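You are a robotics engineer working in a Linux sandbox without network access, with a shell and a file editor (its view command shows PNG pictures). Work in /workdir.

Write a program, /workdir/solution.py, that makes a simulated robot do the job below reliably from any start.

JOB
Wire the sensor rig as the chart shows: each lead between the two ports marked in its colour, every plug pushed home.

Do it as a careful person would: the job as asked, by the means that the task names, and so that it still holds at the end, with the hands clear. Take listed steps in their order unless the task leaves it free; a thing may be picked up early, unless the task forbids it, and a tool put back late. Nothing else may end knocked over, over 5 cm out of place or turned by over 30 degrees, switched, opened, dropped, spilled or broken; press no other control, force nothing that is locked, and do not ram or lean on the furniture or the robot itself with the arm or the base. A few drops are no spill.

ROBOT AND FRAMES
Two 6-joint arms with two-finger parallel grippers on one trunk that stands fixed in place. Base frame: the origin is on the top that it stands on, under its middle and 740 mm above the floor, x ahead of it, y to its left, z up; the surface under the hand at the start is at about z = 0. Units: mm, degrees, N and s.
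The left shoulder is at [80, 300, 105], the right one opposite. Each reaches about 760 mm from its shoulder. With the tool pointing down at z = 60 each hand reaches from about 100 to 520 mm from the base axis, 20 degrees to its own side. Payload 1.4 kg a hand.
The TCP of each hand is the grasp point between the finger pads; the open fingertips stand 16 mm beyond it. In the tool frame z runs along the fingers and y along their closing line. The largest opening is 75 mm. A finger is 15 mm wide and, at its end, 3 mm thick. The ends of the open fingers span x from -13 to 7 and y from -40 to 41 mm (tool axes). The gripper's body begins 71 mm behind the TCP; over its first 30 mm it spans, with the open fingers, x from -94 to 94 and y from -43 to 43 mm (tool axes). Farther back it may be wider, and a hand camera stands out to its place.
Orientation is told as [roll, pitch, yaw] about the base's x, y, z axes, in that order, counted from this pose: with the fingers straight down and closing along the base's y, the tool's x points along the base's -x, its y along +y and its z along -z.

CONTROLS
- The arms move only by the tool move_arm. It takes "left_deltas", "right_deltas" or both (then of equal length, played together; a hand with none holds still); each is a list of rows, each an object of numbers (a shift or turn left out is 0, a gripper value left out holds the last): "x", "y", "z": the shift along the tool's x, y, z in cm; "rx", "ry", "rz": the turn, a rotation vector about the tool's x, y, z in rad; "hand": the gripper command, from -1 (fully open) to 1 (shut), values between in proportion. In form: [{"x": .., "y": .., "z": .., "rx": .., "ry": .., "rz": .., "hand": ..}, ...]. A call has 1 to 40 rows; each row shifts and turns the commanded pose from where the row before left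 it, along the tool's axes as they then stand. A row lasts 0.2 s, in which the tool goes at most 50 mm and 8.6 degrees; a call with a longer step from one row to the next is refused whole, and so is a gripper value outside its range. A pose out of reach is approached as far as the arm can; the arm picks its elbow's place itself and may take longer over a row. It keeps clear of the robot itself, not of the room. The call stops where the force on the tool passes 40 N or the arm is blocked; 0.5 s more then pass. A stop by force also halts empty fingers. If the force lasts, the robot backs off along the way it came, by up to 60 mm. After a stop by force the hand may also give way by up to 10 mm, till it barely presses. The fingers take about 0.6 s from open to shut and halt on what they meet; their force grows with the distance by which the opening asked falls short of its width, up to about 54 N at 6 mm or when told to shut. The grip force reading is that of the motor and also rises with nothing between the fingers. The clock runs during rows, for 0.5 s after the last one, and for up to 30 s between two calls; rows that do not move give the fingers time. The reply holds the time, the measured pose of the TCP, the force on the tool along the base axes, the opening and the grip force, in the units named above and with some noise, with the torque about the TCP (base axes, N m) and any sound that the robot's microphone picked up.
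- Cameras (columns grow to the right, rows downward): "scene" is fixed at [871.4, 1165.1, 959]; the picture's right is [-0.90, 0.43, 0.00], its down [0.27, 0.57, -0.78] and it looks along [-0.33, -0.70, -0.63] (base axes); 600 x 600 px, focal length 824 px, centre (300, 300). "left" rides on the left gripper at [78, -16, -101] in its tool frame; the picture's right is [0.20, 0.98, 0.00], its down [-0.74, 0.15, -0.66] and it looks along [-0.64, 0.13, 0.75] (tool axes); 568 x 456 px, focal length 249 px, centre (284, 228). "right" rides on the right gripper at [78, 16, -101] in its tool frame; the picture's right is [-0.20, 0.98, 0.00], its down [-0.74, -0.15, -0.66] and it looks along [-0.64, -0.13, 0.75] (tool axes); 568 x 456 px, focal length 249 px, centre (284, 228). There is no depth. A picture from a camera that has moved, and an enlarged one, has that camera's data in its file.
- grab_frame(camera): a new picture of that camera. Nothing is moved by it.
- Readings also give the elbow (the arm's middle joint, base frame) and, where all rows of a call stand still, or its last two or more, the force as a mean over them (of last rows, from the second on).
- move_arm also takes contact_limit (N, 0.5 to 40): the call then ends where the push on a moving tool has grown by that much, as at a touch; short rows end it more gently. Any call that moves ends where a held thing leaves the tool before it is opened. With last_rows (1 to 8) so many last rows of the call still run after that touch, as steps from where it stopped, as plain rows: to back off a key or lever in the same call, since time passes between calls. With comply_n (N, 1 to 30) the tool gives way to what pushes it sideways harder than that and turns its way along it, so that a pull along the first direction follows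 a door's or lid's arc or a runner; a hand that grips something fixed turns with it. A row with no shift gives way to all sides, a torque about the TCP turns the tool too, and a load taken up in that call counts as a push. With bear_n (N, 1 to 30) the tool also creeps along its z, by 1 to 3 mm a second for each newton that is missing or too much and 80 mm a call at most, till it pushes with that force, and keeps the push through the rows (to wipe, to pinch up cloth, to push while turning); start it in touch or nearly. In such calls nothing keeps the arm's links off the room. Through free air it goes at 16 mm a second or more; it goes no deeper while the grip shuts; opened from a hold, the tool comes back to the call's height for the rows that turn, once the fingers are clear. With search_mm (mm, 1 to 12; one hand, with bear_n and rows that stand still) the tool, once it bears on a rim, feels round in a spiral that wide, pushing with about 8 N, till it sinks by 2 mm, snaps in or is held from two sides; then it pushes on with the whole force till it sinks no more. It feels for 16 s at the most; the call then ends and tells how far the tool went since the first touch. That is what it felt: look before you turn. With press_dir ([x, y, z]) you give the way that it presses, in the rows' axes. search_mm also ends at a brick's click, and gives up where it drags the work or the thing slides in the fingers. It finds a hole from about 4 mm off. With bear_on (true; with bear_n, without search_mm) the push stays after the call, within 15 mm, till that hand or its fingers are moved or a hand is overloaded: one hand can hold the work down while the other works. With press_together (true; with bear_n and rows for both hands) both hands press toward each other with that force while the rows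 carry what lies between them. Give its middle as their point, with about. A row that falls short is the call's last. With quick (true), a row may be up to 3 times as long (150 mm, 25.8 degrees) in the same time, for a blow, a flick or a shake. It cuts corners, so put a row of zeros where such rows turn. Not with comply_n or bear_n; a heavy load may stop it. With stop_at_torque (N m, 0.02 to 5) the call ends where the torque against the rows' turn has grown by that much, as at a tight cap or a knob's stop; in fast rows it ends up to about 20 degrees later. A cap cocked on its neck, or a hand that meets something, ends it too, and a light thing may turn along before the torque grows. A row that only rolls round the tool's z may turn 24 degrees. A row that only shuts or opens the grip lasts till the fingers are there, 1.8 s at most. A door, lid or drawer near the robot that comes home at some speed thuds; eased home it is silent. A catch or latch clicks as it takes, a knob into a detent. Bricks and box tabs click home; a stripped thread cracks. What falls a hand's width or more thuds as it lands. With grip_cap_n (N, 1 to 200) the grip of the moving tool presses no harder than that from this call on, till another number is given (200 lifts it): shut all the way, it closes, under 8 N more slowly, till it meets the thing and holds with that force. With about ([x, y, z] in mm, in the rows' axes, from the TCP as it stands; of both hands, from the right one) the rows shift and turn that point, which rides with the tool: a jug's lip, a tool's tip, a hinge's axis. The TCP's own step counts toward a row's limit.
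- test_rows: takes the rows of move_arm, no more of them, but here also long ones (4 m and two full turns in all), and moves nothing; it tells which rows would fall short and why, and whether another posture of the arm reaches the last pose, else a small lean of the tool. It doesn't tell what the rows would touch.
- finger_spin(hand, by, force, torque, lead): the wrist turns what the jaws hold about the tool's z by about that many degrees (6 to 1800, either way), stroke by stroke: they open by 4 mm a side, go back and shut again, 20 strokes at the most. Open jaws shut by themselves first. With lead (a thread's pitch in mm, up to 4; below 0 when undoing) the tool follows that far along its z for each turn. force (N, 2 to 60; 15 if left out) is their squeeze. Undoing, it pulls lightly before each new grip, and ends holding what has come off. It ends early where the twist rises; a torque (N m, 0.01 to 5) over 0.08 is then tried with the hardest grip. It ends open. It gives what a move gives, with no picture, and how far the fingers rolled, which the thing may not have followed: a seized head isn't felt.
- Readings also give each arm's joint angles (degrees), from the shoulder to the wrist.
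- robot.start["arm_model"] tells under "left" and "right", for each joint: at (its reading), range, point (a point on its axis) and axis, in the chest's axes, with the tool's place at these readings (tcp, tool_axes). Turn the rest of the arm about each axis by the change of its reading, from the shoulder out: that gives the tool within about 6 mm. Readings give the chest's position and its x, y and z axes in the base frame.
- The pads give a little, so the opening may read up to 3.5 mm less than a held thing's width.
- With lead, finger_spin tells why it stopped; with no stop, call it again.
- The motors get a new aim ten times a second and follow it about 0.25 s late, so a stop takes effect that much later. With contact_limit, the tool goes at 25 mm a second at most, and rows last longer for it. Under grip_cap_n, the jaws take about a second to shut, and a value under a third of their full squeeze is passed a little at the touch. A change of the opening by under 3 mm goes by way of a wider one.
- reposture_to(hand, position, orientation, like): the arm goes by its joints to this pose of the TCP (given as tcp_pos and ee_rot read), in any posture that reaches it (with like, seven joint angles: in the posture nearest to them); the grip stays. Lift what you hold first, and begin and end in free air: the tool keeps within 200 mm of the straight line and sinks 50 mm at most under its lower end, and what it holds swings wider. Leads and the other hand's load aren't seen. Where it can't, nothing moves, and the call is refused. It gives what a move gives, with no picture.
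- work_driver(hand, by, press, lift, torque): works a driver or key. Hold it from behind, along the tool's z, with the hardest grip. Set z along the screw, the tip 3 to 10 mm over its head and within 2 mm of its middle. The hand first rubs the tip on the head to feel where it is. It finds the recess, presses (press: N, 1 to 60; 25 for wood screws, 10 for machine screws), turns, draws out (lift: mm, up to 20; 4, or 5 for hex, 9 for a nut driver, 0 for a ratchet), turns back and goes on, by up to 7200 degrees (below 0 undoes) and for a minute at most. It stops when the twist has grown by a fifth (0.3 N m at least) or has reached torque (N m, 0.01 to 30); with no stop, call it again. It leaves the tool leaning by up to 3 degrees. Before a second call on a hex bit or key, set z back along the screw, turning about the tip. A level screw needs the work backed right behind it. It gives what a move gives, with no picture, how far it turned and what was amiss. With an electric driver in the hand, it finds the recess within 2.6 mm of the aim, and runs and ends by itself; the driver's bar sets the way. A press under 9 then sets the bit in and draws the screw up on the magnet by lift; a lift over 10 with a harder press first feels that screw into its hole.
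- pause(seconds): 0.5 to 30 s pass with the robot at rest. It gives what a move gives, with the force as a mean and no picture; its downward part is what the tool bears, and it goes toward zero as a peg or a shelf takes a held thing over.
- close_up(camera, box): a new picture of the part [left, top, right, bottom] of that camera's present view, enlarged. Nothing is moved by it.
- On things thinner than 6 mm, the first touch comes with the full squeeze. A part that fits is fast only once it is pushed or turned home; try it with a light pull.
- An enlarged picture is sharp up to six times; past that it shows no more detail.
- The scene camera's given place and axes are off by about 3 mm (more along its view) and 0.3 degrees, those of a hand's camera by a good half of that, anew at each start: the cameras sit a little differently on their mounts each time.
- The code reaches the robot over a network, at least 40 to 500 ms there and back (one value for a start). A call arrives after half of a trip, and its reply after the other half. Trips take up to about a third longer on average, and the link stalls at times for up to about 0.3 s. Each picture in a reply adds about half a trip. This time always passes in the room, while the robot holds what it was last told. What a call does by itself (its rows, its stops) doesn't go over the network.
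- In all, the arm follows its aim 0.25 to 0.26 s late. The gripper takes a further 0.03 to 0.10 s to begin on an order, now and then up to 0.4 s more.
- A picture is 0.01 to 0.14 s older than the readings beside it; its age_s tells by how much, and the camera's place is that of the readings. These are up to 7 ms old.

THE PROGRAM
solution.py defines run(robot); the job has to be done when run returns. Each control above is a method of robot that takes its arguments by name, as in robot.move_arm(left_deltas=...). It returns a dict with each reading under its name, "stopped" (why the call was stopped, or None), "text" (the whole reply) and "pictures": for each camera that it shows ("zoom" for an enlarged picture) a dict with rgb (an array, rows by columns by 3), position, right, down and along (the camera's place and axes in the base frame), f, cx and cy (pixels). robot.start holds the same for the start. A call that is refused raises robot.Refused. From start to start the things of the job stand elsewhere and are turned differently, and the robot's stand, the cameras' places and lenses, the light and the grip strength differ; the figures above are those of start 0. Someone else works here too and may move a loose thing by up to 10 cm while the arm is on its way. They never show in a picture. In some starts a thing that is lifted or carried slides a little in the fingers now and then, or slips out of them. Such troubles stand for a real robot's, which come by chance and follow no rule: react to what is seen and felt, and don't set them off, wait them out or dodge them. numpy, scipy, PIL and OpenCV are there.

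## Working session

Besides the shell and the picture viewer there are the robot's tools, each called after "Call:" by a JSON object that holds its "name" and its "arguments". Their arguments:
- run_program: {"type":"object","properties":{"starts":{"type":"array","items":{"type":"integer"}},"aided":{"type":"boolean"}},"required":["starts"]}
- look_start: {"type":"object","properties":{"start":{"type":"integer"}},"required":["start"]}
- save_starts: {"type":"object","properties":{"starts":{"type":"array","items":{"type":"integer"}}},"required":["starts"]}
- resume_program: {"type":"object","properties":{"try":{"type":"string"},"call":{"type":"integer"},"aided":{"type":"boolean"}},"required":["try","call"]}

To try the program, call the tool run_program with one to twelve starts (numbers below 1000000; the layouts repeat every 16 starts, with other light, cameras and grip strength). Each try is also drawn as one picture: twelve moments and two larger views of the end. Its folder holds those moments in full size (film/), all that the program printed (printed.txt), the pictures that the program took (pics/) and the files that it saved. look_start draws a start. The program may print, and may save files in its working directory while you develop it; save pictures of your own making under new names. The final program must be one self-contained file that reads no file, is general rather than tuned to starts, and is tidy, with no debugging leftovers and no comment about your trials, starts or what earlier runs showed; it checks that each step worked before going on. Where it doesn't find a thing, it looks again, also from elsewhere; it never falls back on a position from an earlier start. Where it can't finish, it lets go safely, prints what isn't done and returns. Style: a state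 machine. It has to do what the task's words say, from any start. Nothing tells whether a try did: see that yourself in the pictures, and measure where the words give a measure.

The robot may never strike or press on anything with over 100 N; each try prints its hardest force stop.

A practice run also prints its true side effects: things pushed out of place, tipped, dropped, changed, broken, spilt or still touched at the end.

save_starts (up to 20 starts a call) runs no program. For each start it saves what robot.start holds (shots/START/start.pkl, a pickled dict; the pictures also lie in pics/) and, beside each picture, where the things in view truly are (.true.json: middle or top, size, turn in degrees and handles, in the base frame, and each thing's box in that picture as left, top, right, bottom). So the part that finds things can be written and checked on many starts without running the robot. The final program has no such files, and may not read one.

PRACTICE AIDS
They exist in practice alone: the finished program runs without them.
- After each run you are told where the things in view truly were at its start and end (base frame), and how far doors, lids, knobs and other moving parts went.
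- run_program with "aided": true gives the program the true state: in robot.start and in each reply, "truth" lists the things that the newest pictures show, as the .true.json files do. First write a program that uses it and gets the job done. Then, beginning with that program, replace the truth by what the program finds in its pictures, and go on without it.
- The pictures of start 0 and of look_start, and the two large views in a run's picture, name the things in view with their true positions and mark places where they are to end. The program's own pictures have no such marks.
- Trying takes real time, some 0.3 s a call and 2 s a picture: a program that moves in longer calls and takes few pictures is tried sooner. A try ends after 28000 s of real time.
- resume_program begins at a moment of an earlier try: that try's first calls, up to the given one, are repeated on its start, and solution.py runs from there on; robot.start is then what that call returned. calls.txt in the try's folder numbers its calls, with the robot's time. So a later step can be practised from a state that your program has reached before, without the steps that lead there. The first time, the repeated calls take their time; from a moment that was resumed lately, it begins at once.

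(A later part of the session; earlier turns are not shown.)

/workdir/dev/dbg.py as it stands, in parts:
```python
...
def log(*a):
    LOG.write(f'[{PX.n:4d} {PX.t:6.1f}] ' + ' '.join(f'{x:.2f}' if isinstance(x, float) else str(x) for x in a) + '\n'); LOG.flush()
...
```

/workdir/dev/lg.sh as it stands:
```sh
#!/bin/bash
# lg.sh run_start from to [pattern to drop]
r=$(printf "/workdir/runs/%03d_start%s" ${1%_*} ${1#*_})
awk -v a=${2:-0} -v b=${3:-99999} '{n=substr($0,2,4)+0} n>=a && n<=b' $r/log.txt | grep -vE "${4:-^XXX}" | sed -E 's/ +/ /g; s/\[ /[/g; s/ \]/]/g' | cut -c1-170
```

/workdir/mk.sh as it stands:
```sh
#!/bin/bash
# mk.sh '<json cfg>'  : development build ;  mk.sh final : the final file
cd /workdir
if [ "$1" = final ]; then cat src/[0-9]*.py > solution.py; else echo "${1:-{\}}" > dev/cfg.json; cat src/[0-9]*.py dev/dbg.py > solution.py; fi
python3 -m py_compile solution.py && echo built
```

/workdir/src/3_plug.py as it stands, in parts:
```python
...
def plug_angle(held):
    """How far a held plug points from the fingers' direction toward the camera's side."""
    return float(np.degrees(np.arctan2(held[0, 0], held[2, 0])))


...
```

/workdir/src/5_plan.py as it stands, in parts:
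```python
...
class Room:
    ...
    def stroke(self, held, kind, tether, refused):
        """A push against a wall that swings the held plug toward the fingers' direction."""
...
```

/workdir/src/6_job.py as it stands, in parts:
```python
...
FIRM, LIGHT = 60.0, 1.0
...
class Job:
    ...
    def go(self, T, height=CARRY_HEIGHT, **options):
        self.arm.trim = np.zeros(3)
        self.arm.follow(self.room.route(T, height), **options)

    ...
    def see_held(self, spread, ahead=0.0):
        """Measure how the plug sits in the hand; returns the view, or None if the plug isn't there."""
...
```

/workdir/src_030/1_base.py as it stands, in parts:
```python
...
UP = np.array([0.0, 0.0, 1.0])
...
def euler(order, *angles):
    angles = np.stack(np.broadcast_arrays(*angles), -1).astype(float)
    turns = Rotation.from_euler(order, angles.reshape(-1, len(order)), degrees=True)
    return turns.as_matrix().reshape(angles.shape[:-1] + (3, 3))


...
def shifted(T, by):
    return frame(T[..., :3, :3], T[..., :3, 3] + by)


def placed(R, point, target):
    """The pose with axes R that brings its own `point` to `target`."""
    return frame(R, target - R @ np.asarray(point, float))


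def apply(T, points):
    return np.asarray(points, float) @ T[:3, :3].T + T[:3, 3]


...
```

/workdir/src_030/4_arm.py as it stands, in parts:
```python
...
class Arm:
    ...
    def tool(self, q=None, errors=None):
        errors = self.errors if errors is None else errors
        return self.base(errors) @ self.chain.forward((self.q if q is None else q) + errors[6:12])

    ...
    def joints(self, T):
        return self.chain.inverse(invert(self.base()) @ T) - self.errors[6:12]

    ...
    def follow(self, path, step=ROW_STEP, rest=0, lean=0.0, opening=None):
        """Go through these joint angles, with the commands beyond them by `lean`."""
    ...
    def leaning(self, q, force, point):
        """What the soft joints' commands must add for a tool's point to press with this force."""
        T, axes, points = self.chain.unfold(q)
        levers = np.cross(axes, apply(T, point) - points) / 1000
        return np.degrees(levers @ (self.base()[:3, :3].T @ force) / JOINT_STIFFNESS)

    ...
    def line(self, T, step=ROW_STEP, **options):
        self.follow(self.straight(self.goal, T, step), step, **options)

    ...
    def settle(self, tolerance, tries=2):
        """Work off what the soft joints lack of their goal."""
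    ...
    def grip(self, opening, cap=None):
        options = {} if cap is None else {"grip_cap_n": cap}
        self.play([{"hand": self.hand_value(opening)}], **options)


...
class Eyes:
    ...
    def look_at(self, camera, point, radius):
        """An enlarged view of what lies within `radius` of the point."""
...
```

```bash
cd /workdir; for s in 0 1; do echo "== $s"; dev/sm.sh 31_$s | cut -c1-900; done
```

```text
== 0
L20:.97(-240,58,6;1) L21:.97(-241,98,6;1) @21PICK L23:.96(-243,98,6;2) @27LAY_DOWN ->(-217,-62;-33) @31PICK L33:.94(-218,-64,6;-28) H38:85>85c1,12 W(-153,-66;0,-29) H50:41>22c1,9 W(-153,-78;12,0) H58:13>19c1,9 @58LINE_UP H60:19>20c1,9 *snap* seek[1.8 2.2 -8.5] 
@67 132s SEARCH red 8 L69:.94(-223,58,6;157) @69PICK L71:.82(-223,58,6;158) @75LAY_DOWN ->(-252,-51;50) @79PICK L81:.91(-258,-58,6;-152) H86:75>75c2,13 W(-153,-66;0,-19) H97:32>40c-4,16 W(-153,-66;0,0) @103BACK_OFF @106LOST 
@107 209s SEARCH red 8 L110:.17(-148,1,14;-123) L111:.92(-218,-36,6;-118) @111PICK L113:.97(-220,-36,6;-118) H118:86>87c6,13 W(-153,-66;0,-31) @125BACK_OFF @128LOST 
@129 249s SEARCH red 8 L132:.79(-214,-18,6;-127) @132PICK L134:.88(-215,-17,6;-129) H139:85>83c6,16 W(-153,-66;0,-27) H150:36>33c0,22 W(-153,-66;0,0) @156BACK_OFF @159LOST 
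@160 305s SEARCH red 8 L163:.27(-176,-39,6;132) L164:.86(-211,-46,6;-113) @164PICK L166:.89(-212,-47,6;-113) H171:85>85c3,12 W(-153,-66;0,-29) H182:41>42c-3,17 W(-153,-66;0,0) @188BACK_OFF @191LOST 
@192 362s SEARCH red 8 L195:.26(-167,-42,14;-57) L196:.85(-230,-40,6;-118) @196PICK L198:.95(-231,-41,6;-118) H203:85>85c1,11 W(-153,-66;0,-29) H215:42>42c-3,14 W(-153,-66;0,0) @221BACK_OFF @224LOST 
@225 420s SEARCH red 8 L228:.89(-214,-55,6;-104) @228PICK L230:.89(-215,-56,6;-105) H235:85>83c4,11 W(-153,-66;0,-27) H246:38>44c-1,16 W(-153,-66;0,0) @252BACK_OFF @255LOST 
@256 478s SEARCH red 8 L259:.27(-173,-34,14;-58) L260:.80(-217,-39,6;-121) @260PICK L262:.94(-218,-39,6;-121) H267:86>86c6,12 W(-153,-66;0,-30) H278:40>38c1,17 W(-153,-66;0,0) @284BACK_OFF @287LOST 
@288 535s SEARCH red 8 L291:.27(-169,-5,14;-110) L292:.23(-170,-20,14;-90) L293:.87(-227,-54,6;-104) @293PICK L295:.82(-228,-54,6;-106) H300:85>83c2,11 W(-153,-66;0,-27) H313:41>46c-1,14 W(-153,-66;0,0) @318BACK_OFF @321LOST 
@322 596s SEARCH red 8 L325:.28(-183,-24,13;-67) L326:.85(-218,-43,6;-121) @326PICK L328:.86(-220,-44,6;-121) H333:85>84c5,12 W(-153,-66;0,-29) H343:40>54c-1,18 W(-153,-66;0,-6) @348BACK_OFF @351LOST @352PUT_ASIDE 
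@353 651s SEARCH green 4 L355:.96(227,-145,7;177) L356:.94(225,-185,7;177) @356PICK L358:.96(229,-143,9;177) H363:85>86c3,10 W(153,-78;180,-30) H371:41>27c5,8 W(153,-78;180,0) H379:10>9c4,8 @379LINE_UP H381:9>9c4,8 *snap* seek[-1.6 1.6 -29.2] 
@387 717s SEARCH green 4 L389:.94(184,-157,7;-74) @389PICK L391:.97(186,-158,8;-75) H395:80>82c3,12 W(153,-78;180,-26) H404:34>26c2,10 W(153,-78;180,0) H414:11>12c1,11 @414LINE_UP H416:12>12c1,10 *snap* seek[-1.5 1.6 -28.] 
@423 785s SEARCH yellow 1 L425:.94(-240,18,6;7) L426:.95(-240,-13,6;16) @426PICK L428:.97(-237,19,7;8) H433:91>91c2,13 W(-153,-66;0,-35) H445:44>17c1,11 @445LINE_UP H447:17>16c1,11 *snap* seek[2.3 1.7 -13.1] 
@453 850s SEARCH yellow 1 L455:.94(-184,43,6;105) @455PICK L457:.33(-177,24,6;103) 
@457 857s SEARCH yellow 1 L460:.95(-183,43,6;102) @460PICK L462:.20(-178,34,6;-68) 
@462 871s SEARCH yellow 1 L465:.95(-183,43,6;102) @465PICK L467:.30(-181,44,6;103) 
@467 886s SEARCH yellow 1 L470:.49(-184,43,6;102) L471:.20(-196,-109,6;-141) L472:.31(-222,-137,6;-133) L474:.94(-184,43,6;106) @474PICK L476:.73(-184,49,13;105 e15) H481:85>84c-4,9 W(-149,72;0,-28) @486BACK_OFF @489LOST 
@490 932s SEARCH yellow 1 L493:.46(-207,52,6;83) L494:.17(-154,-65,46;33) L495:.25(-201,-84,6;-143) L497:.96(-208,53,6;86) @497PICK L499:.91(-206,56,6;84) H504:q0.67 85>84c1,12 W(-149,72;0,-28) H514:39>44c-2,14 W(-153,-66;0,0) @520BACK_OFF @523LOST 
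@524 991s SEARCH yellow 1 L527:.17(-181,-96,6;-108) L528:.96(-190,-45,6;65) @528PICK L530:.24(-193,-52,6;-124) 
@530 1002s SEARCH yellow 1 L533:.93(-190,-45,6;65) @533PICK L535:.33(-196,-68,12;81 e24) 
@535 1015s SEARCH yellow 1 L538:.93(-190,-44,6;65) @538PICK L540:.30(-194,-64,6;75) 
@540 1029s SEARCH yellow 1 L543:.92(-190,-45,6;65) @543PICK L545:.42(-195,-66,6;75) 
@545 1042s SEARCH yellow 1 L548:.93(-190,-45,6;65) @548PICK L550:.46(-188,-44,6;66) H555:q0.67 75>73c2,15 W(-153,-66;0,-17) @562BACK_OFF @565LOST 
@566 1085s SEARCH yellow 1 L569:.23(-180,-88,6;-113) L570:.18(-149,-69,46;74) L571:.33(-117,-31,40;41 e-15) L572:.96(-195,-43,6;76) @572PICK L574:.27(-196,-42,6;78) 
@574 1099s SEARCH yellow 1 L577:.96(-196,-43,6;77) @577PICK L579:.25(-194,-32,6;78) @579PUT_ASIDE 
@580 1113s SEARCH orange 5 L582:.96(285,87,6;166) L583:.96(293,126,6;166) @583PICK L586:.97(298,128,6;168) H591:86>85c3,17 W(153,-66;180,-29) H601:38>-7c0,14 @601LINE_UP H603:-7>-15c1,17 seek[1.4 2.9 -9.9] press[-0.1 2.2 -9.1] press[-2.7 2.8 -8.6] @611LINE_UP H613:-15>-13c1,11 seek[0.2 -3.7 3.7] press[-2.3 -4.6 6.5] @619LINE_UP @619LAY_DOWN ->(-214,44;37) @623PICK L625:.97(-214,33,7;-128) H630:95>97c2,11 W(-149,72;12,-41) H641:64>66c1,12 W(-153,-66;0,-10) H653:25>36c-4,14 W(-153,-66;0,0) @659BACK_OFF @662LOST 
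@663 1307s SEARCH orange 5 L666:.91(-215,-68,7;-26 e7) @666PICK L668:.90(-214,-68,6;-27) H673:90>88c-3,17 W(-153,-78;-12,-32) H684:43>35c-5,15 W(-153,-66;0,0) @689BACK_OFF @692LOST 
@693 1357s SEARCH orange 11 L696:.33(-230,-70,6;-46) L697:.65(-236,5,6;67) @697PICK L699:.97(-235,9,6;64) H704:85>86c4,12 W(-153,-78;-12,-30) H713:40>24c1,12 W(-153,-66;0,0) H720:11>15c-0,13 @720LINE_UP H722:15>15c-0,13 *snap* seek[2.4 2.9 -11.3] press[3.4 2.8 -10.3] 
@730 1441s SEARCH orange 11 L732:.69(-163,60,14;-105) @732PICK L734:.82(-159,58,13;-107) 
@734 1451s SEARCH orange 11 L737:.14(-159,60,14;-107) L739:.68(-163,60,14;-105) @739PICK L741:.77(-160,57,13;-107) 
@741 1468s SEARCH orange 11 L744:.14(-159,60,14;-107) L746:.67(-163,60,14;-105) @746PICK L748:.80(-160,57,13;-107) 
@748 1483s SEARCH orange 11 L751:.14(-159,60,14;-107) L753:.67(-163,60,14;-105) @753PICK L755:.78(-160,57,13;-107) 
@755 1499s SEARCH orange 11 L758:.14(-159,60,14;-107) L760:.67(-163,59,14;-105) @760PICK L762:.78(-160,57,13;-107) 
@762 1514s SEARCH orange 11
== 1

@30 57s SEARCH red 2 L32:.97(-237,71,6;5) L33:.94(-240,111,6;5) @33PICK L35:.95(-221,110,6;5) 
@40 71s SEARCH red 2 L43:.97(-246,112,5;6) @43PICK L45:.94(-247,111,5;5) @49LAY_DOWN ->(-217,-62;-33) @53PICK L55:.83(-223,-60,6;-29) H60:90>87c2,10 W(-153,-66;0,-31) H70:48>36c3,8 W(-153,-78;0,0) H81:8>10c1,8 @81LINE_UP H83:10>10c1,8 *snap* seek[0.8 1.5 -8.6] 
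@90 151s SEARCH red 8 L92:.97(-276,119,6;146) @92PICK L94:.84(-282,121,6;146) @98LAY_DOWN ->(-251,-50;50) @102PICK L104:.88(-259,-57,6;-154) H109:85>83c1,11 W(-153,-66;0,-27) H122:42>48c-3,13 W(-153,-78;0,0) @128BACK_OFF @131LOST 
@132 223s SEARCH red 8 L135:.89(-228,-69,6;-137) @135PICK L137:.95(-228,-70,6;-137) H142:86>88c6,11 W(-153,-66;0,-32) H153:40>48c-1,19 W(-153,-66;12,0) @159BACK_OFF @162LOST 
@163 273s SEARCH red 8 L166:.33(-167,-40,31;-34 e23) L167:.31(-208,-4,8;128 e-8) L168:.20(-225,23,6;-65) L169:.89(-230,-46,6;-136) @169PICK L171:.97(-232,-49,6;-137) H176:85>85c1,11 W(-153,-66;0,-29) H189:43>48c-1,13 W(-153,-78;0,0) @195BACK_OFF @198LOST 
@199 328s SEARCH red 8 L202:.87(-219,-70,6;-101) @202PICK L204:.94(-220,-73,6;-101) H209:85>84c1,11 W(-153,-78;0,-28) H222:40>42c-2,11 W(-153,-78;0,0) @229BACK_OFF @232LOST 
@233 380s SEARCH red 8 L236:.95(-215,-66,6;-117) @236PICK L238:.95(-216,-68,6;-117) H243:86>85c7,13 W(-153,-66;0,-29) @251BACK_OFF @254LOST 
@255 416s SEARCH red 8 L258:.27(-140,-49,46;-41) L259:.57(-191,-24,6;-123) @259PICK L261:.94(-193,-27,12;-130 e-21) H266:85>87c3,11 W(-153,-66;0,-31) H279:43>40c0,13 W(-153,-78;0,0) @284BACK_OFF @287LOST 
@288 470s SEARCH red 8 L291:.95(-237,-66,6;-140) @291PICK L293:.83(-237,-70,6;-138) H298:86>83c9,10 W(-153,-66;0,-27) @305BACK_OFF @308LOST 
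@309 507s SEARCH red 8 L312:.25(-145,-14,14;-160) L313:.86(-200,-82,9;-84 e-12) @313PICK L315:.78(-200,-83,6;-81) H320:85>82c-2,10 W(-153,-78;0,-26) H332:44>37c-2,8 W(-153,-78;0,0) !SHORT left hand out of reach, approached as far as the arm can row 5 (row 5: joint 4 at its end (1 is at the s! @343BACK_OFF H347:13>33c-6,9 W(-153,-78;0,0) H360:24>31c-5,8 @360PUT_ASIDE ->(-181,-161;-83) 
@365 596s SEARCH green 4 L367:.96(283,-86,7;175) L368:.96(280,-126,7;175) @368PICK L370:.94(281,-87,7;175) H375:95>96c4,10 W(153,-78;180,-40) H383:51>40c4,9 W(153,-78;180,0) H393:10>11c3,9 @393LINE_UP H395:11>11c3,9 *snap* seek[-3.5 0.6 -28.9] 
@402 659s SEARCH green 9 L404:.39(223,-60,15;-82 e30) L413:.90(223,-56,9;-65) @413PICK L415:.97(223,-57,8;-67) H420:85>86c1,9 W(153,-66;180,-30) H428:41>35c1,6 W(153,-66;180,0) H437:10>14c-0,6 @437LINE_UP H439:14>14c-0,6 seek[-2.1 0. -17.8] press[-2.7 1.1 -18.2] @444LINE_UP @444LAY_DOWN ->(-79,-158;-131) @448PICK L450:.46(-57,-144,7;-103) L452:.97(-54,-135,8;-103) H457:94>96c-0,9 W(153,-78;180,-40) H468:49>44c-1,7 W(153,-78;180,0) H476:8>11c-2,7 @476LINE_UP H478:11>11c-2,7 seek[-3. -0.5 -17.7] press[-3.9 1. -17.9] @484LINE_UP @484LAY_DOWN ->(-20,-198;-110) @488PICK L490:.00(-37,-219,7;0) 
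@490 812s SEARCH green 9 L493:.89(32,-132,8;-49) @493PICK L495:.95(32,-132,8;-50) H500:94>94c1,11 W(153,-78;180,-38) H507:49>49c-2,15 W(153,-78;180,0) @513BACK_OFF @516LOST 
@517 857s SEARCH green 9 L520:.88(213,-82,8;139) @520PICK L522:.75(212,-82,8;138) H526:90>86c6,6 W(153,-78;180,-30) H535:39>33c4,7 W(153,-78;180,0) H543:7>10c1,8 @543LINE_UP H545:10>10c2,8 *snap* seek[-3.1 0.1 -28.5] 
@552 923s SEARCH yellow 1 L554:.97(-272,-13,6;13) @554PICK L556:.92(-272,-11,7;13) H561:95>96c-1,13 W(-153,-66;0,-40) H574:54>31c0,8 W(-153,-78;0,0) !SHORT left hand out of reach, approached as far as the arm can row 4 (row 4: joint 4 at its end (1 is at the s! @582BACK_OFF H586:13>18c-1,7 @586LINE_UP H588:q0.69 18>18c-1,7 seek[-0.5 -1.2 0.7] press[-0.9 -1.1 2.8] @594LINE_UP @594LAY_DOWN ->(-81,-159;-91) @598PICK L600:.82(-73,-151,10;-103 e-16) H605:85>85c0,8 W(-153,-78;0,-29) H616:42>41c-2,8 W(-153,-78;0,0) H629:14>21c-2,6 @629LINE_UP H631:21>22c-2,6 seek[-1.7 -0.1 0.7] press[-1.4 -0.6 2.2] @637LINE_UP @637LAY_DOWN ->(-21,-141;-3) @641PICK L643:.79(-23,-121,10;-42 e-15) H648:85>82c8,10 W(-153,-66;0,-26) H658:36>29c0,18 W(-153,-66;24,0) H667:9>-0c-1,14 @667LINE_UP H669:-0>-1c0,13 *snap* seek[2.6 2.8 -10.4] 
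@676 1157s SEARCH yellow 1 L680:.19(-186,-72,6;80) L681:.78(-214,45,7;97) @681PICK L683:.85(-217,44,6;103) H688:65>62c5,15 W(-153,-66;0,-14) H696:21>16c0,17 @696LINE_UP H698:16>16c0,17 seek[-1.8 -1.1 0.6] press[-1.2 -1.4 2.6] @704LINE_UP H706:16>16c-0,17 *snap* seek[2. 2.4 -12.4] 
@713 1236s SEARCH orange 5 L715:.96(272,63,6;171) L716:.96(270,102,5;167) @716PICK L718:.97(268,103,6;167) H723:85>84c2,10 W(153,-66;180,-28) H732:40>35c-1,14 W(153,-66;180,0) H741:8>-13c1,12 @741LAY_DOWN ->(297,-98;156) @745PICK L747:.15(274,-118,6;131) 
@747 1297s SEARCH orange 5 L750:.94(272,52,6;113) @750PICK L752:.96(269,55,6;113) H757:75>75c3,13 W(153,-66;180,-19) H766:26>16c-0,14 @766LINE_UP H768:16>2c-3,10 seek[0.6 1.5 2.4] press[-1.8 -1.6 4.9] @774LINE_UP H776:2>4c-2,11 seek[4.5 -4.3 2.9] press[2.2 -7.8 4.8] @782LINE_UP H784:4>5c-2,10 seek[-2. 13.1 2.8] press[-4.2 10.4 4.8] @790LINE_UP H792:5>5c-2,10 seek[8.4 6.4 3.2] press[6.1 3. 5.3] @798LINE_UP H800:5>5c-1,10 seek[0.9 3.8 3.1] press[-1.2 0.7 5.3] @806LINE_UP @806LAY_DOWN ->(218,-137;-90) @810PICK L812:.80(218,-146,7;-73 e-8) H817:80>76c3,8 W(153,-78;180,-20) H827:34>25c2,6 W(153,-78;180,0) H835:12>14c3,4 @835LINE_UP
```

```bash
cd /workdir; dev/lg.sh 31_0 81 107 'learn'; cd dev; python3 vw.py 4 300 31_0:86-118,171-191
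```

```text
[81 160.3] loose v81 q 0.91 [-257.7 -57.6 5.9] az -152 el -2 roll -0 (0.1s) T dz -0.1 dxy [-2. -0.] tilt 88.0/90
[81 160.3] grasp ('[-253.6 -55.5 16.9] az -152 el 13 roll 0', 28.0, 4, True) (0.2s)
[82 163.7] move [-253.7 -55.5 16.9] az -152 el 13 roll -0 err [-1.1 0.3 2.4] 0.4deg o 27.70 
[83 164.8] move [-253.7 -55.5 16.9] az -152 el 13 roll -0 err [-1.1 0.4 2.3] 0.4deg o 27.70 
[84 166.0] grip 0.00 60.00 -> 10.30
[85 167.5] move [-253.7 -55.5 51.9] az -152 el 13 roll -0 err [0.7 -0.9 -5.3] 0.5deg o 10.30 tip [-278.3 -70. 32.4]
[86 167.5] held v86 q 1.00 phi 75>74.7 c [1.6 0.5 13.2] tip [25.7 0.5 19.8] o 10.30 (0.7s) T dz 0.4 dxy [-3. -0.] tilt 87.4/89
[86 167.5] STATE turn red 8
[86 167.5] stroke ((-153, -66, 0), 14.0, 31, '[-183.7 -65.5 41.] az 0 el -19 roll 0') (0.2s)
[87 174.0] move [-248.7 -65.6 70.2] az -0 el -19 roll 0 err [3. 1.2 -5.5] 0.6deg o 10.30 tip [-227.5 -65.1 37.9]
[88 175.8] move [-183.7 -65.6 41.] az -0 el -19 roll 0 err [0.8 -1.4 -5.2] 0.4deg o 10.30 tip [-164.8 -67.5 8.9]
[89 176.9] move [-183.7 -65.6 41.] az -0 el -19 roll 0 err [0.6 -0.8 -2.3] 0.5deg o 10.30 tip [-164.9 -66.9 11.8]
[90 179.1] grip 0.00 1.00 -> 11.20
[91 183.1] move [-152.9 -65.6 54.2] az -0 el -19 roll 0 err [-9.7 0.4 -0.2] 2.0deg LEAN o 11.20 tip [-145.4 -65.4 26.5]
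[92 185.2] move [-152.9 -65.6 54.2] az -0 el -19 roll 0 err [-4.4 0.1 0.5] 1.1deg LEAN o 11.30 tip [-139.7 -65.9 27.5]
[93 186.7] move [-152.9 -65.6 54.2] az -0 el -19 roll 0 err [-0.2 -0.1 0.6] 0.3deg LEAN o 11.00 tip [-135.1 -66.2 27.8]
[94 188.0] move [-152.9 -65.6 54.2] az -0 el -19 roll 0 err [0. -0.1 0.6] 0.4deg LEAN o 11.00 tip [-134.8 -66.2 27.8]
[94 188.0] over 32 lever 31 gap 4.80 el -18.70
[95 189.6] grip 0.00 60.00 -> 9.80
[96 192.1] move [-248.7 -65.6 80.2] az -0 el -19 roll 0 err [1.4 0.9 1.2] 0.4deg o 9.80 tip [-247.6 -65.4 41.6]
[97 192.1] held v97 q 1.00 phi 32>40.2 c [-3.9 0.9 16.] tip [12.3 0.9 35.1] o 9.80 (0.6s) T dz 0.3 dxy [-0. -2.] tilt 21.6/29
[97 192.1] STATE turn red 8
[97 192.1] stroke ((-153, -66, 0), 14.0, 29, '[-178. -65.1 49.1] az 0 el 0 roll 0') (0.2s)
[98 195.1] move [-207.9 -65.2 62.6] az -0 el 0 roll 0 err [0.4 1.5 1.5] 0.1deg o 9.80 tip [-195.3 -64.5 28.9]
[99 196.5] move [-177.9 -65.2 49.1] az -0 el 0 roll 0 err [-0.6 -0.5 -2.6] 0.3deg o 9.80 tip [-166.2 -66.7 11.5]
[100 197.5] move [-177.9 -65.2 49.1] az -0 el 0 roll 0 err [0.1 -0.4 -1.8] 0.4deg o 9.80 tip [-165.5 -66.6 12.3]
[101 199.9] grip 0.00 1.00 -> 10.90
[102 202.8] move [-153.8 -65.2 55.6] az -0 el 0 roll 0 err [-6.6 -0.2 -1.4] 1.3deg LEAN o 11.00 tip [-148.9 -66.3 18.8]
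[103 204.8] STOPPED row 4: the held thing left the tool
[103 204.8] STATE back_off red 8
[104 206.3] move [-162.2 -66.7 94.9] az 0 el -2 roll 1 err [3. -0.9 -1.4] 0.9deg o 0.00 tip [-147.5 -69.1 58.1]
[105 207.3] move [-159.1 -67.7 120.] az 0 el -1 roll 1 err [3.2 -1.1 1.5] 0.6deg o 0.00 tip [-143.8 -70.3 86.3]
[106 208.4] grip 0.00 60.00 -> 0.00
[106 208.4] STATE lost red 8
[107 209.7] grip 30.00 60.00 -> 29.90
[107 209.7] STATE search red 8
```

View /workdir/v/a.png

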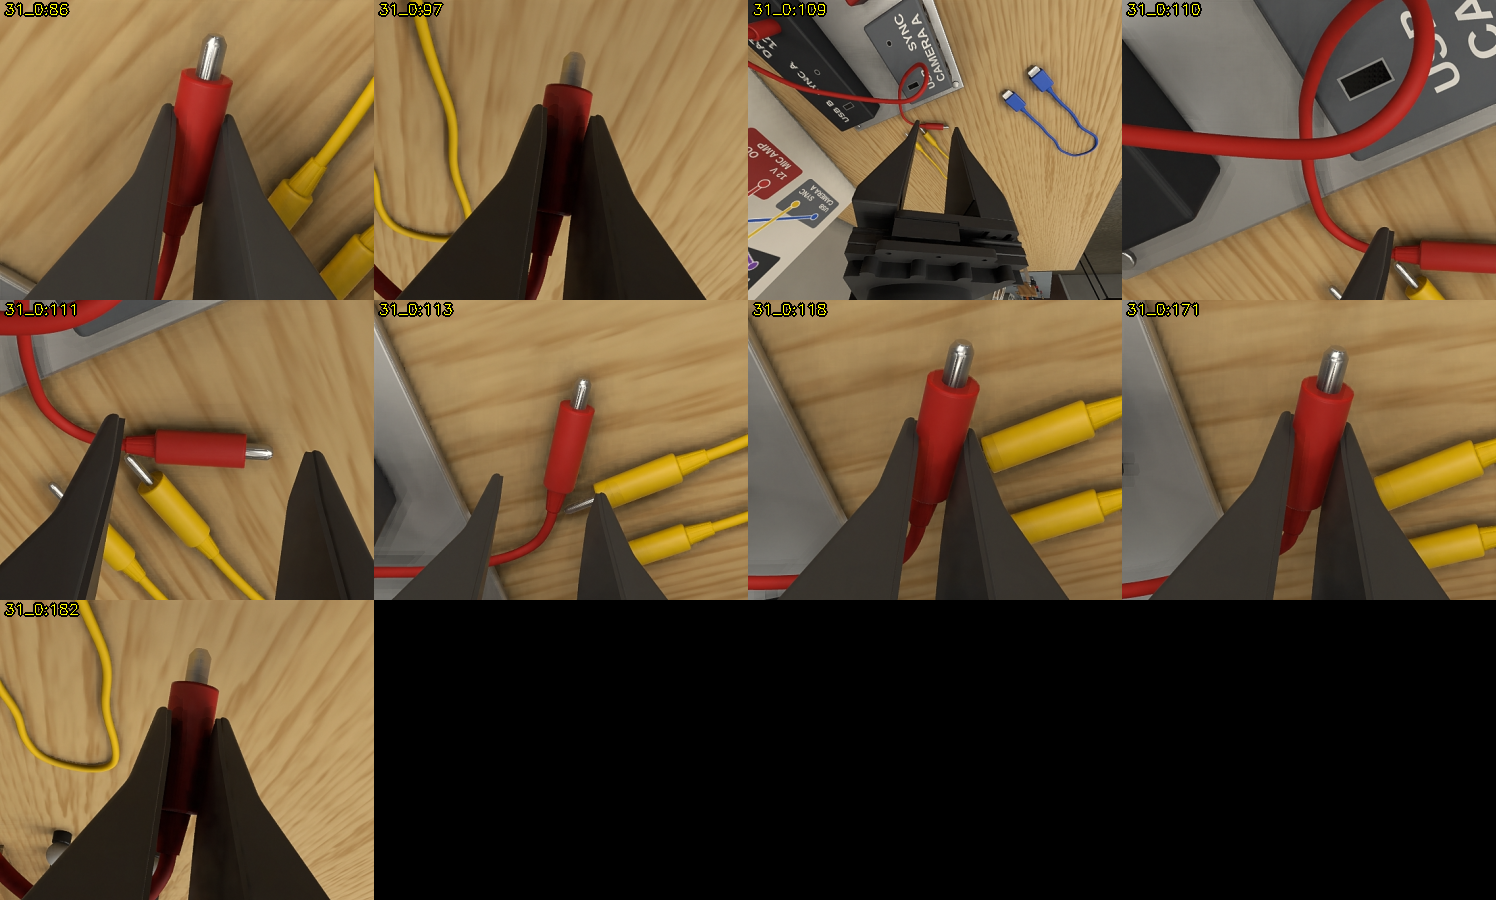

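```bash
cd /workdir; for s in 2 3 4; do echo "== $s"; dev/sm.sh 31_$s | cut -c1-700; done
```

```text
== 2
L20:.95(-264,119,6;17) L21:.94(-253,81,6;16) @21PICK L23:.93(-270,119,6;16) @27LAY_DOWN ->(-236,-62;-32) @31PICK L33:.92(-236,-66,5;-33) H38:91>91c3,14 W(-153,-66;0,-35) H50:46>24c2,13 W(-153,-66;0,0) H58:12>20c2,13 @58LINE_UP H60:20>19c2,13 *snap* seek[2. 0.8 -8.3] 
@65 128s SEARCH red 8 L67:.77(-219,72,6;148) @67PICK L69:.88(-221,72,6;148) @73LAY_DOWN ->(-194,-169;60) @77PICK L79:.84(-204,-174,6;-139) H84:84>83c6,14 W(-153,-78;0,-27) H94:38>32c2,16 W(-153,-78;0,0) H103:11>22c-1,17 @103LINE_UP H105:22>22c0,14 seek[1.3 1.4 0.3] press[-0.1 -2.3 2.6] @109LINE_UP H111:22>22c-0,16 *snap* seek[1.8 0.3 -8.9] 
@118 248s SEARCH green 4 L120:.95(203,-147,7;157) L121:.94(187,-184,7;157) @121PICK L123:.97(201,-146,8;158) H128:85>84c2,14 W(153,-78;180,-28) H136:38>27c3,12 W(153,-78;180,0) H144:9>8c2,11 @144LINE_UP H146:8>9c2,11 *snap* seek[-2.2 0.2 -29.] 
@152 316s SEARCH green 4 L154:.94(167,-161,7;-87) @154PICK L156:.97(166,-163,8;-87) H161:80>79c3,15 W(153,-78;180,-23) H169:31>24c1,14 W(153,-78;180,0) H177:11>12c-1,14 @177LINE_UP H179:12>14c-1,15 *snap* seek[-1.7 0.6 -29.2] 
@184 385s SEARCH yellow 1 L186:.84(-227,28,11;-3 e19) L187:.92(-222,-7,6;10) @187PICK L189:.93(-222,-5,7;9) H194:96>95c4,13 W(-153,-78;-12,-39) H204:50>33c3,14 W(-153,-66;0,0) H212:8>16c0,15 @212LINE_UP H214:q0.50 16>18c-0,16 *snap* seek[2.8 -0.3 -13.9] 
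@221 459s SEARCH yellow 1 L223:.61(-201,150,6;94) @223PICK L225:.89(-202,152,7;95) 
@230 475s SEARCH yellow 1 L233:.90(-202,153,6;93) @233PICK L235:.96(-198,154,6;95) L237:.91(-200,153,7;95) L239:.96(-200,153,7;95) @244LAY_DOWN ->(-255,-225;71) @248PICK L250:.70(-285,-230,6;-138) H255:84>82c4,14 W(-153,-78;-12,-26) H265:32>20c0,14 W(-153,-66;0,0) H273:11>18c0,14 @273LINE_UP H275:18>18c0,14 *snap* seek[3.2 0.9 -11.9] 
@280 603s SEARCH orange 5 L282:.95(230,106,6;-178) L283:.94(231,66,6;-178) @283PICK L285:.85(230,109,7;-180) H290:85>85c2,14 W(153,-66;180,-29) H300:45>32c-2,17 W(153,-66;180,0) H310:13>-15c-2,19 @310LAY_DOWN ->(252,-96;141) @314PICK L316:.28(278,-94,6;22) 
@316 673s SEARCH orange 5 L319:.93(210,-66,7;124) @319PICK L321:.95(210,-64,7;123) H326:85>85c2,14 W(153,-66;180,-29) H336:48>39c-0,16 W(153,-66;180,0) H346:20>14c1,12 @346LINE_UP H348:14>13c2,10 seek[0.6 1.3 1.8] press[-0.5 1.5 3.5] @354LINE_UP H356:13>13c2,10 seek[0.6 4. 1.8] press[-1.7 3.7 3.5] @362LINE_UP H364:13>13c2,10 *snap* seek[-2. 0.8 -11.5] 
@371 804s SEARCH orange 5 L373:.86(229,77,6;76) @373PICK L375:.84(229,78,7;76) @379LAY_DOWN ->(332,102;165) @383PICK L385:.93(338,98,6;14) H390:85>83c7,15 W(153,-78;180,-27) H399:39>20c3,16 W(153,-78;180,0) H407:13>13c2,15 @407LINE_UP H409:13>13c2,15 *snap* seek[-2.7 1.3 -10.2] 
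@415 896s SEARCH blue 3 L417:.88(-150,-143,5;-0) @417PICK L419:.92(-147,-144,5;-0) H424:85>87c2,17 W(-153,-78;-12,-31) H434:51>54c-1,19 W(-153,-66;0,-6) H446:24>38c-6,22 W(-153,-78;0,0) H454:q0.00 -2>-8c-16,23 @454LOST @454LAY_DOWN ->(-252,-197;68) @458PICK L460:.52(-260,-194,10;131 r76) L462:.84(-258,-192,5;136) H467:80>82c2,17 W(-153,-78;0,-20) H478:34>47c-4,20 W(-153,-78;0,0) H489:23>36c-8,22 W(-153,-78;0,0) @495BACK_OFF @498LOST 
@499 1063s SEARCH blue 6 L502:.67(-209,-134,11;-24 e-12 r37) @502PICK L504:.79(-213,-132,5;-22) H509:85>85c1,22 W(-153,-78;0,-29) H518:q0.79 40>42c-6,28 W(-153,-78;0,0) H525:10>10c-17,33 @525LINE_UP H527:q0.50 11>11c-18,34 seek[-1.7 2.4 -8.9] press[-2.1 1. -5.5] press[-3.7 1.2 -5.9] @535LINE_UP @536LOST @536LAY_DOWN ->(-58,-158;-15) *pop* @540PICK L542:.00(-78,-178,5;0) 
@542 1158s SEARCH blue 6 L545:.27(-210,-44,9;159 r84) L547:.96(-214,-149,5;-79) @547PICK L549:.97(-214,-152,5;-79) H554:86>87c2,17 W(-153,-78;-12,-31) H565:44>44c-4,21 W(-153,-66;0,0) H573:11>19c-12,26 @573LINE_UP H575:19>20c-13,27 seek[-6.2 1.3 -7.] press[-6.6 1.3 -4.4] @581LINE_UP H583:20>21c-14,28 seek[-6.4 1.3 -7.3] press[-7.4 0.9 -4.8] press[-7. -0.2 -5.3] @591LINE_UP H593:21>22c-14,28 seek[-1.1 8.1 -6.8] press[-3.3 4.7 -4.1] @599LINE_UP H601:22>20c-14,28 seek[-6.8 5.9 -7.] press[-6.6 3. -4.3] @607LINE_UP H609:20>20c-13,27 seek[-5.4 1.1 -7.2] press[-7.9 2.2 -4.2] @615LINE_UP @615LAY_DOWN ->(-158,-161;-105) @619PICK L621:.96(-151,-146,14;-117 e-26 r51) H626:80>75c-1,6 W(-153,-78;0,-13) H

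== 3

@20 39s SEARCH red 2 L22:.94(-236,60,6;-11) L23:.59(52,-96,14;-141) L24:.96(-230,100,6;-10) @24PICK L26:.96(-244,109,7;-8) @30LAY_DOWN ->(-217,-42;-35) @34PICK L36:.75(-219,-40,6;-31) H41:95>95c3,11 W(-153,-66;0,-39) H53:51>37c0,14 W(-153,-66;0,0) H62:14>12c-0,13 @62LINE_UP H64:12>12c0,12 *snap* seek[1.9 0.2 -8.9] 
@70 109s SEARCH red 8 L72:.60(53,-96,14;-141) L73:.96(-182,49,6;147) @73PICK L75:.85(-193,60,6;142) @79LAY_DOWN ->(-233,-52;48) @83PICK L85:.88(-240,-57,5;-153) H90:85>83c4,12 W(-153,-66;0,-27) H101:37>46c-3,19 W(-153,-66;0,0) @103BACK_OFF @106LOST 
@107 168s SEARCH red 8 L110:.85(-245,-51,6;-115) @110PICK L112:.94(-247,-52,6;-115) H117:85>85c3,12 W(-153,-66;0,-29) H128:42>45c-3,18 W(-153,-66;0,0) @132BACK_OFF @135LOST 
@136 212s SEARCH red 8 L139:.15(-160,7,14;56) L140:.28(-168,-8,14;-108) L141:.93(-232,-16,6;-132) @141PICK L143:.95(-234,-17,6;-132) H148:85>85c3,13 W(-153,-66;0,-29) H158:41>44c-3,18 W(-153,-66;0,0) @162BACK_OFF @165LOST 
@166 256s SEARCH red 8 L169:.95(-224,-49,6;-112) @169PICK L171:.97(-225,-50,6;-112) H176:85>84c3,13 W(-153,-66;0,-28) H187:40>42c-2,16 W(-153,-66;0,0) @193BACK_OFF @196LOST 
@197 301s SEARCH red 8 L200:.73(-219,-56,6;-90) @200PICK L202:.84(-217,-61,13;-108 e-25) L204:.93(-217,-62,15;-108 e-29) H209:85>83c4,8 W(-153,-66;0,-27) H220:39>44c0,13 W(-153,-66;0,0) @225BACK_OFF @228LOST 
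@229 348s SEARCH red 8 L232:.72(-215,-56,6;-88) @232PICK L234:.92(-213,-61,13;-104 e-25) H239:80>83c2,15 W(-153,-66;0,-27) H248:39>42c-3,21 W(-153,-78;0,0) @252BACK_OFF @255LOST 
@256 390s SEARCH red 8 L259:.44(-153,-44,38;-33 e23) L260:.57(-152,-46,41;-32 e15) @260PICK L262:.33(-131,-34,43;-154) 
@262 397s SEARCH red 8 L265:.25(-212,-59,6;59) L266:.37(-189,-43,6;-23) L267:.84(-217,-67,6;-121) @267PICK L269:.95(-219,-69,5;-122) H274:85>84c3,13 W(-153,-66;0,-28) H284:41>49c-1,18 W(-153,-66;0,0) @289BACK_OFF @292LOST 
@293 444s SEARCH red 8 L296:.90(-189,-64,6;-80) @296PICK L298:.97(-190,-67,5;-79) H303:86>85c3,13 W(-153,-66;0,-29) H313:43>48c-2,16 W(-153,-66;0,0) @318BACK_OFF @321LOST 
@322 487s SEARCH red 8 L325:.57(-143,-51,52;-27 e41) @325PICK L327:.32(-189,-69,6;150) @327PUT_ASIDE 
@328 493s SEARCH green 4 L340:.88(255,-116,8;-178) L341:.88(256,-156,8;-178) @341PICK L343:.95(256,-113,7;-178) H348:96>97c10,13 W(153,-78;180,-41) H357:52>39c9,16 W(153,-78;180,0) H366:9>8c4,18 @366LINE_UP H368:8>8c4,18 *snap* seek[-2.6 -0.2 -29.3] 
@375 563s SEARCH green 4 L377:.76(210,-183,7;-63) @377PICK L379:.72(212,-172,8;-62) H384:75>76c3,12 W(153,-78;180,-20) H392:31>30c-0,14 W(153,-78;180,0) H401:9>12c-3,15 @401LINE_UP H403:12>12c-3,14 *snap* seek[-2. 0.3 -27.8] 
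@410 622s SEARCH yellow 1 L412:.62(-272,-7,6;5) @412PICK L414:.77(-283,-10,7;13) H419:90>91c7,18 W(-153,-66;0,-35) @424BACK_OFF @427LOST 
@428 649s SEARCH yellow 7 L431:.91(-180,-58,14;17) @431PICK L433:.57(-185,-45,6;22) H438:85>85c6,12 W(-153,-66;0,-29) H449:37>2c4,10 @449LINE_UP H451:2>2c5,9 seek[3.9 0.1 -7.8] press[3.1 -0.4 -5.2] press[3.2 0. -4.2] @459LINE_UP H461:1>1c5,9 seek[-0.5 2.5 1.1] press[-0.6 4.8 2.6] @467LINE_UP @467LAY_DOWN ->(-48,-157;-16) @471PICK L473:.67(-39,-133,8;-54 e-12) L475:.80(-37,-136,13;-55 e-23) H480:84>85c-0,11 W(-153,-78;0,-29) H493:42>51c-5,18 W(-153,-78;0,0) @497BACK_OFF @500LOST 
@501 785s SEARCH yellow 7 L504:.76(-219,-26,5;81) @504PICK L506:.86(-219,-25,6;82) H511:85>84c2,12 W(-153,-66;0,-28) H523:35>18c1,10 @523LINE_UP H525:18>18c1,10 seek[-1.4 0.4 0.1] press[-0.5 0.4 1.9] @531LINE_UP @531LAY_DOWN ->(15,-159;-7) @535PICK L537:.81(17,-159,6;26) H542:85>81c4,10 W(153,-78;180,-25) H553:37>18c3,9 @553LINE_UP H555:18>18c3,9 seek[-2.1 0.8 0.1] press[-3.1 1.1 2.4] @561LINE_UP @561LAY_DOWN ->(-118,-156;-108) @565PICK L567:.55(-117,-138,6;-170) L569:.95(-112,-135,6;-170) 
@574 927s SEARCH yellow 7 L577:.95(-106,-134,6;-170) @577PICK L579:.95(-109,-133,6;-171) H584:90>93c3,14 W(-153,-78;0,-37) H595:49>38c1,15 W(-153,-78;0,0) @600BACK_OFF @603LOST 
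@604 977s SEARCH yellow 7 L607:.94(-195,-88,6;-34) @607PICK L609:.95(-194,-90,7;-34) H614:85>86c2,12 W(-153,-78;0,-30) H623:41>40c-2,15 W(-153,-78;0,0) @629BACK_OFF @632LOST 
@633 1018s SEARCH yellow 7 L636:.82(-250,-100,6;-61) @636PICK L638:.79(-250,-102,7;-64) H643:91>86c3,9 W(-153,-78;0,-30) H654:39>40c-1,12 W(-153,-78;0,0) H665:14>26c-4,12 @665PUT_ASIDE ->(-81,-199;-24) 
@670 1071s SEARCH orange 5 L674:.96(220,158,6;-165) L675:.91(208,197,6;-165) @675PICK L677:.94(208,200,7;-164) H682:85>84c2,15 W(149,72;168,-28) H692:39>18c-0,12 @692LINE_UP H694:17>17c0,12 *snap* seek[-1.1 0.8 -11.7] 
@701 1123s SEARCH orange 11 L703:.97(231,168,6;83) @703PICK L705:.94(225,186,7;81) @709LAY_DOWN ->(351,122;164) @713PICK L715:.40(338,119,8;35 e13) 
@715 1149s SEARCH orange 11 L718:.87(338,119,7;38) @718PICK L720:.89(338,119,7;40) H725:84>84c3,13 W(153,-66;180,-28) H735:42>41c-1,15 W(153,-66;180,0) @739BACK_OFF @742LOST 
@743 1199s SEARCH orange 11 L746:.19(196,-5,6;38) L747:.64(273,135,10;130 e-16) @747PICK L749:.00(257,115,6;0) 
@749 1210s SEARCH orange 11 L753:.96(230,-98,6;-32) @753PICK L755:.77(217,-72,6;-108) L757:.94(217,-69,7;-124) H762:85>85c1,12 W(153,-66;180,-29) H772:45>40c-1,11 W(153,-66;180,0) H783:16>22c-2,9 @783LINE_UP H785:22>22c-2,9 *snap* seek[-1.6 -0. -12.8] 
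@792 1285s SEARCH blue 3 L794:.97(-201,-184,5;-13) L795:.97(-192,-146,5;-10) @795PICK L797:.91(-195,-137,6;-9) H802:85>89c2,14 W(-153,-78;0,-33) H814:51>55c-1,16 W(-153,-78;0,-7) H825:26>37c-6,19 W(-153,-66;0,0) H835:26>32c-7,21 W(-153,-66;0,0) H845:30>32c-8,21 @845LINE_UP H847:32>32c-7,21 *snap* seek[-3.2 -1.6 -10.2] 
@854 1377s SEARCH blue 3 L856:.97(-184,-181,5;-72) @856PICK L858:.97(-188,-172,5;-71) H863:85>88c1,15 W(-149,72;0,-32) H874:57>57c0,14 W(-153,-78;0,-1) H886:17>30c-7,19 W(-153,-78;12,0) H895:30>31c-7,19 W(-153,-66;24,0) H905:31>30c-6,19 @905LINE_UP H907:30>30c-6,19 *snap* seek[-3.6 -1. -9.8] 
@914 1465s SEARCH purple 0 L916:.81(237,44,5;163) L917:.76(225,5,5;163) @917PICK L919:.87(221,25,6;163) H924:86>88c2,15 W(149,72;-156,-26) H935:54>57c-0,16 W(149,72;180,-1) H946:22>35c-7,20
== 4
L20:.96(-276,108,6;30) L21:.96(-296,143,6;29) @21PICK L23:.92(-299,144,5;31) @27LAY_DOWN ->(-238,-81;-29) @31PICK L33:.92(-232,-86,5;-36) H38:85>86c1,12 W(-153,-78;0,-30) H49:42>24c0,9 W(-153,-78;12,0) H57:15>20c0,9 @57LINE_UP H59:20>20c1,7 *snap* seek[3.5 2.7 -7.6] 
@66 132s SEARCH red 8 L68:.96(-244,66,6;157) @68PICK L70:.81(-244,66,5;157) @74LAY_DOWN ->(-233,-90;53) @78PICK L80:.89(-245,-95,6;-148) H85:80>80c1,11 W(-153,-78;0,-24) H97:35>39c-3,11 W(-153,-78;12,0) H108:19>30c-3,11 W(-153,-66;12,0) H119:18>29c-3,10 @119LINE_UP H121:29>30c-3,10 *snap* seek[0.9 2.4 -9.2] 
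@128 251s SEARCH green 4 L130:.96(270,-54,7;173) L131:.96(265,-94,7;173) @131PICK L133:.94(272,-53,8;172) H138:96>97c3,10 W(153,-66;180,-41) H146:51>39c4,8 W(153,-66;180,0) H154:9>8c2,8 @154LINE_UP H156:8>9c2,8 *snap* seek[-0.8 2.6 -28.] 
@161 317s SEARCH green 9 L165:.22(135,81,47;-1) L170:.17(71,82,47;5) L171:.12(142,72,47;-7) L172:.16(75,74,47;-177) L173:.23(106,79,47;5) L176:.94(181,-126,8;-85) @176PICK L178:.89(180,-124,8;-86) H183:90>87c2,10 W(153,-78;180,-31) H192:38>30c2,9 W(153,-78;180,0) H200:12>13c0,10 @200LINE_UP H202:13>13c1,9 *snap* seek[-2.2 1. -28.8] 
@209 406s SEARCH yellow 1 L211:.19(-341,-9,6;-170) L212:.96(-261,-18,6;-7) L213:.96(-259,13,6;17) @213PICK L215:.92(-256,16,6;17) H220:90>89c2,12 W(-153,-66;0,-27) H230:33>24c-1,16 W(-153,-66;0,0) H237:11>15c-2,15 @237LINE_UP *pop* H239:q0.67 15>15c-2,16 seek[0.5 3.8 -0.7] press[-0.2 0.7 1.6] @243LINE_UP H245:15>15c-2,15 *snap* seek[2.4 2.2 -12.9] 
@252 497s SEARCH yellow 1 L254:.83(-214,53,6;77) @254PICK L256:.92(-212,57,6;77) H261:85>85c5,11 W(-149,72;0,-29) H273:37>27c3,11 W(-153,-66;0,0) H282:11>17c1,12 @282LINE_UP H284:17>17c1,12 seek[0.1 3.2 -0.2] press[-2.1 -0.1 2.7] @290LINE_UP H292:17>17c0,12 *snap* seek[2.8 2.3 -12.8] 
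@299 593s SEARCH orange 5 L301:.96(241,87,6;-157) L302:.96(225,124,6;-156) @302PICK L304:.97(225,124,7;-157) H309:85>85c1,12 W(153,-66;180,-29) H320:45>38c-1,13 W(153,-66;180,0) H331:19>17c-2,13 @331LINE_UP H333:17>6c-5,12 seek[1.9 1.6 -1.9] press[-0.4 -0.3 0.5] @339LINE_UP H341:6>16c-2,12 *snap* seek[1.2 2.4 -14.3] 
@348 693s SEARCH orange 11 L350:.96(256,113,6;54) @350PICK L352:.85(259,113,7;55) H357:79>78c8,13 W(149,72;180,-22) !SHORT left hand out of reach, approached as far as the arm can row 8 (row 8: joint 6 at its end (1 is at the s! @358BACK_OFF H362:78>78c8,12 W(153,-66;180,-22) H372:32>19c4,14 W(153,-66;180,0) H380:13>14c3,14 @380LINE_UP H382:14>14c3,14 seek[2.4 2. 3.3] press[-0.9 -0.7 5.5] @388LINE_UP H390:14>14c3,14 seek[4.7 -9.4 3.5] press[2.1 -12.7 5.6] @396LINE_UP H398:14>14c3,13 seek[1.1 9.6 3.8] press[-1.7 6.8 5.6] @404LINE_UP H406:14>14c3,14 seek[7.9 4.6 3.3] press[7.8 4.5 5.4] @412LINE_UP H414:14>14c3,14 *snap* seek[-2.4 1.3 -9.9] 
@421 888s SEARCH blue 3 L423:.84(-299,-96,5;-90) L424:.75(-130,70,45;-6) @424PICK L426:.97(-301,-97,5;-90) H431:95>100c-4,14 W(-153,-78;-12,-38) H442:63>60c-5,13 W(-153,-66;0,-4) H453:27>48c-9,14 W(-153,-78;12,0) H463:37>46c-9,14 W(-153,-78;12,0) H474:39>47c-9,14 W(-153,-66;12,0) H484:38>46c-9,14 W(-153,-78;12,0) H494:38>47c-9,14 W(-153,-66;12,0) H504:39>47c-9,14 W(-153,-78;12,0) H514:39>47c-10,14 W(-153,-66;12,0) H524:38>47c-9,14 W(153,-78;180,0) H535:40>42c-11,16 W(153,-78;180,0) H545:42>43c-11,16 W(153,-66;168,0) H554:43>42c-11,17 W(153,-78;180,0) H563:43>42c-11,16 @563PUT_ASIDE ->(218,-102;-152) 
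@568 1179s SEARCH purple 0 L570:.96(248,42,5;177) @570PICK L572:.95(249,44,6;177) H577:85>87c-1,15 W(149,72;-156,-25) H588:58>59c-2,15 W(149,72;180,-3) H598:29>41c-8,17 W(153,-78;180,0) H609:36>37c-9,18 W(153,-78;180,0) H618:37>33c-8,16 @618LINE_UP H620:q0.43 33>36c-8,16 *snap* seek[-0.5 1.9 -8.7] 
@627 1290s SEARCH purple 0 L631:.75(213,28,16;-13 e-33 r-10) @631PICK L633:.89(213,30,16;-11 e-39) H638:q0.67 85>84c1,10 W(149,72;-156,-22) H648:50>48c0,16 W(149,72;180,0) H658:22>31c-7,21 W(153,-78;180,0) H667:31>31c-7,22 @667LINE_UP H669:q0.33 31>30c-7,21 @669LOST @669LAY_DOWN ->(-158,-158;-104) @673PICK L675:.14(-151,-146,5;-66) 
@675 1390s SEARCH purple 0 L678:.84(-114,-117,5;-22) @678PICK L680:.78(-113,-116,6;-22) 
@685 1409s SEARCH purple 0 L688:.84(-109,-116,5;-19) @688PICK L690:.83(-109,-114,6;-18) H695:96>94c8,13 W(-153,-78;-12,-38) H705:q0.33 50>39c1,22 @705LOST @705LAY_DOWN ->(-147,-209;-55) @709PICK L711:.37(-153,-225,15;164 e-32) 
@711 1457s SEARCH purple 0 L714:.86(-121,-194,5;-20) @714PICK L716:.84(-120,-192,6;-20) H721:85>84c2,13 W(-153,-78;-12,-28) H732:q0.33 40>38c-6,20 @732LOST @732LAY_DOWN ->(-84,-254;-49) @736PICK L738:.82(-79,-258,7;-22 r-19) @743PUT_ASIDE
```

```bash
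cd /workdir; cat > dev/x1.py <<'EOF'
def shot(tag, r=70):
    job.eyes.look_at('scene', apply(arm.tool(), [0, 0, -5]), r); log('SHOT', tag, PX.n)
def grip_force(): return PX._r.move_arm
for k in range(2):
    angle = plug_angle(job.held)
    s = job.room.stroke(job.held, job.kind, job.tether, [])
    job.go(s.outside, 110.0) if k == 0 else arm.line(s.outside)
    arm.line(s.poses[0], 20.0, rest=1); arm.settle(2.5)
    shot('wide', 200); shot('start')
    arm.grip(0.0, LIGHT)
    lever = np.linalg.norm(s.tip - s.pivot)
    path = list(arm.joints(s.poses))
    for i, F in ((1, 1.5), (2, 2), (3, 2.5), (4, 3)):
        try: arm.follow([path[i]], 6.0, rest=1, lean=F * arm.leaning(path[i], s.push, s.tip))
        except Blocked: shot('blocked'); raise
        shot(i)
    arm.grip(0.0, FIRM)
    job.held = placed(euler("Y", -38 if k == 0 else -20), s.pivot, s.pivot) @ job.held
    arm.line(shifted(s.outside, 10 * UP), 25.0, rest=1)
    job.see_held((14, 4, 4, 1))
EOF
./mk.sh '{"resume":["runs/031_start0",86],"exp":"x1.py"}'
```

```text
built
```

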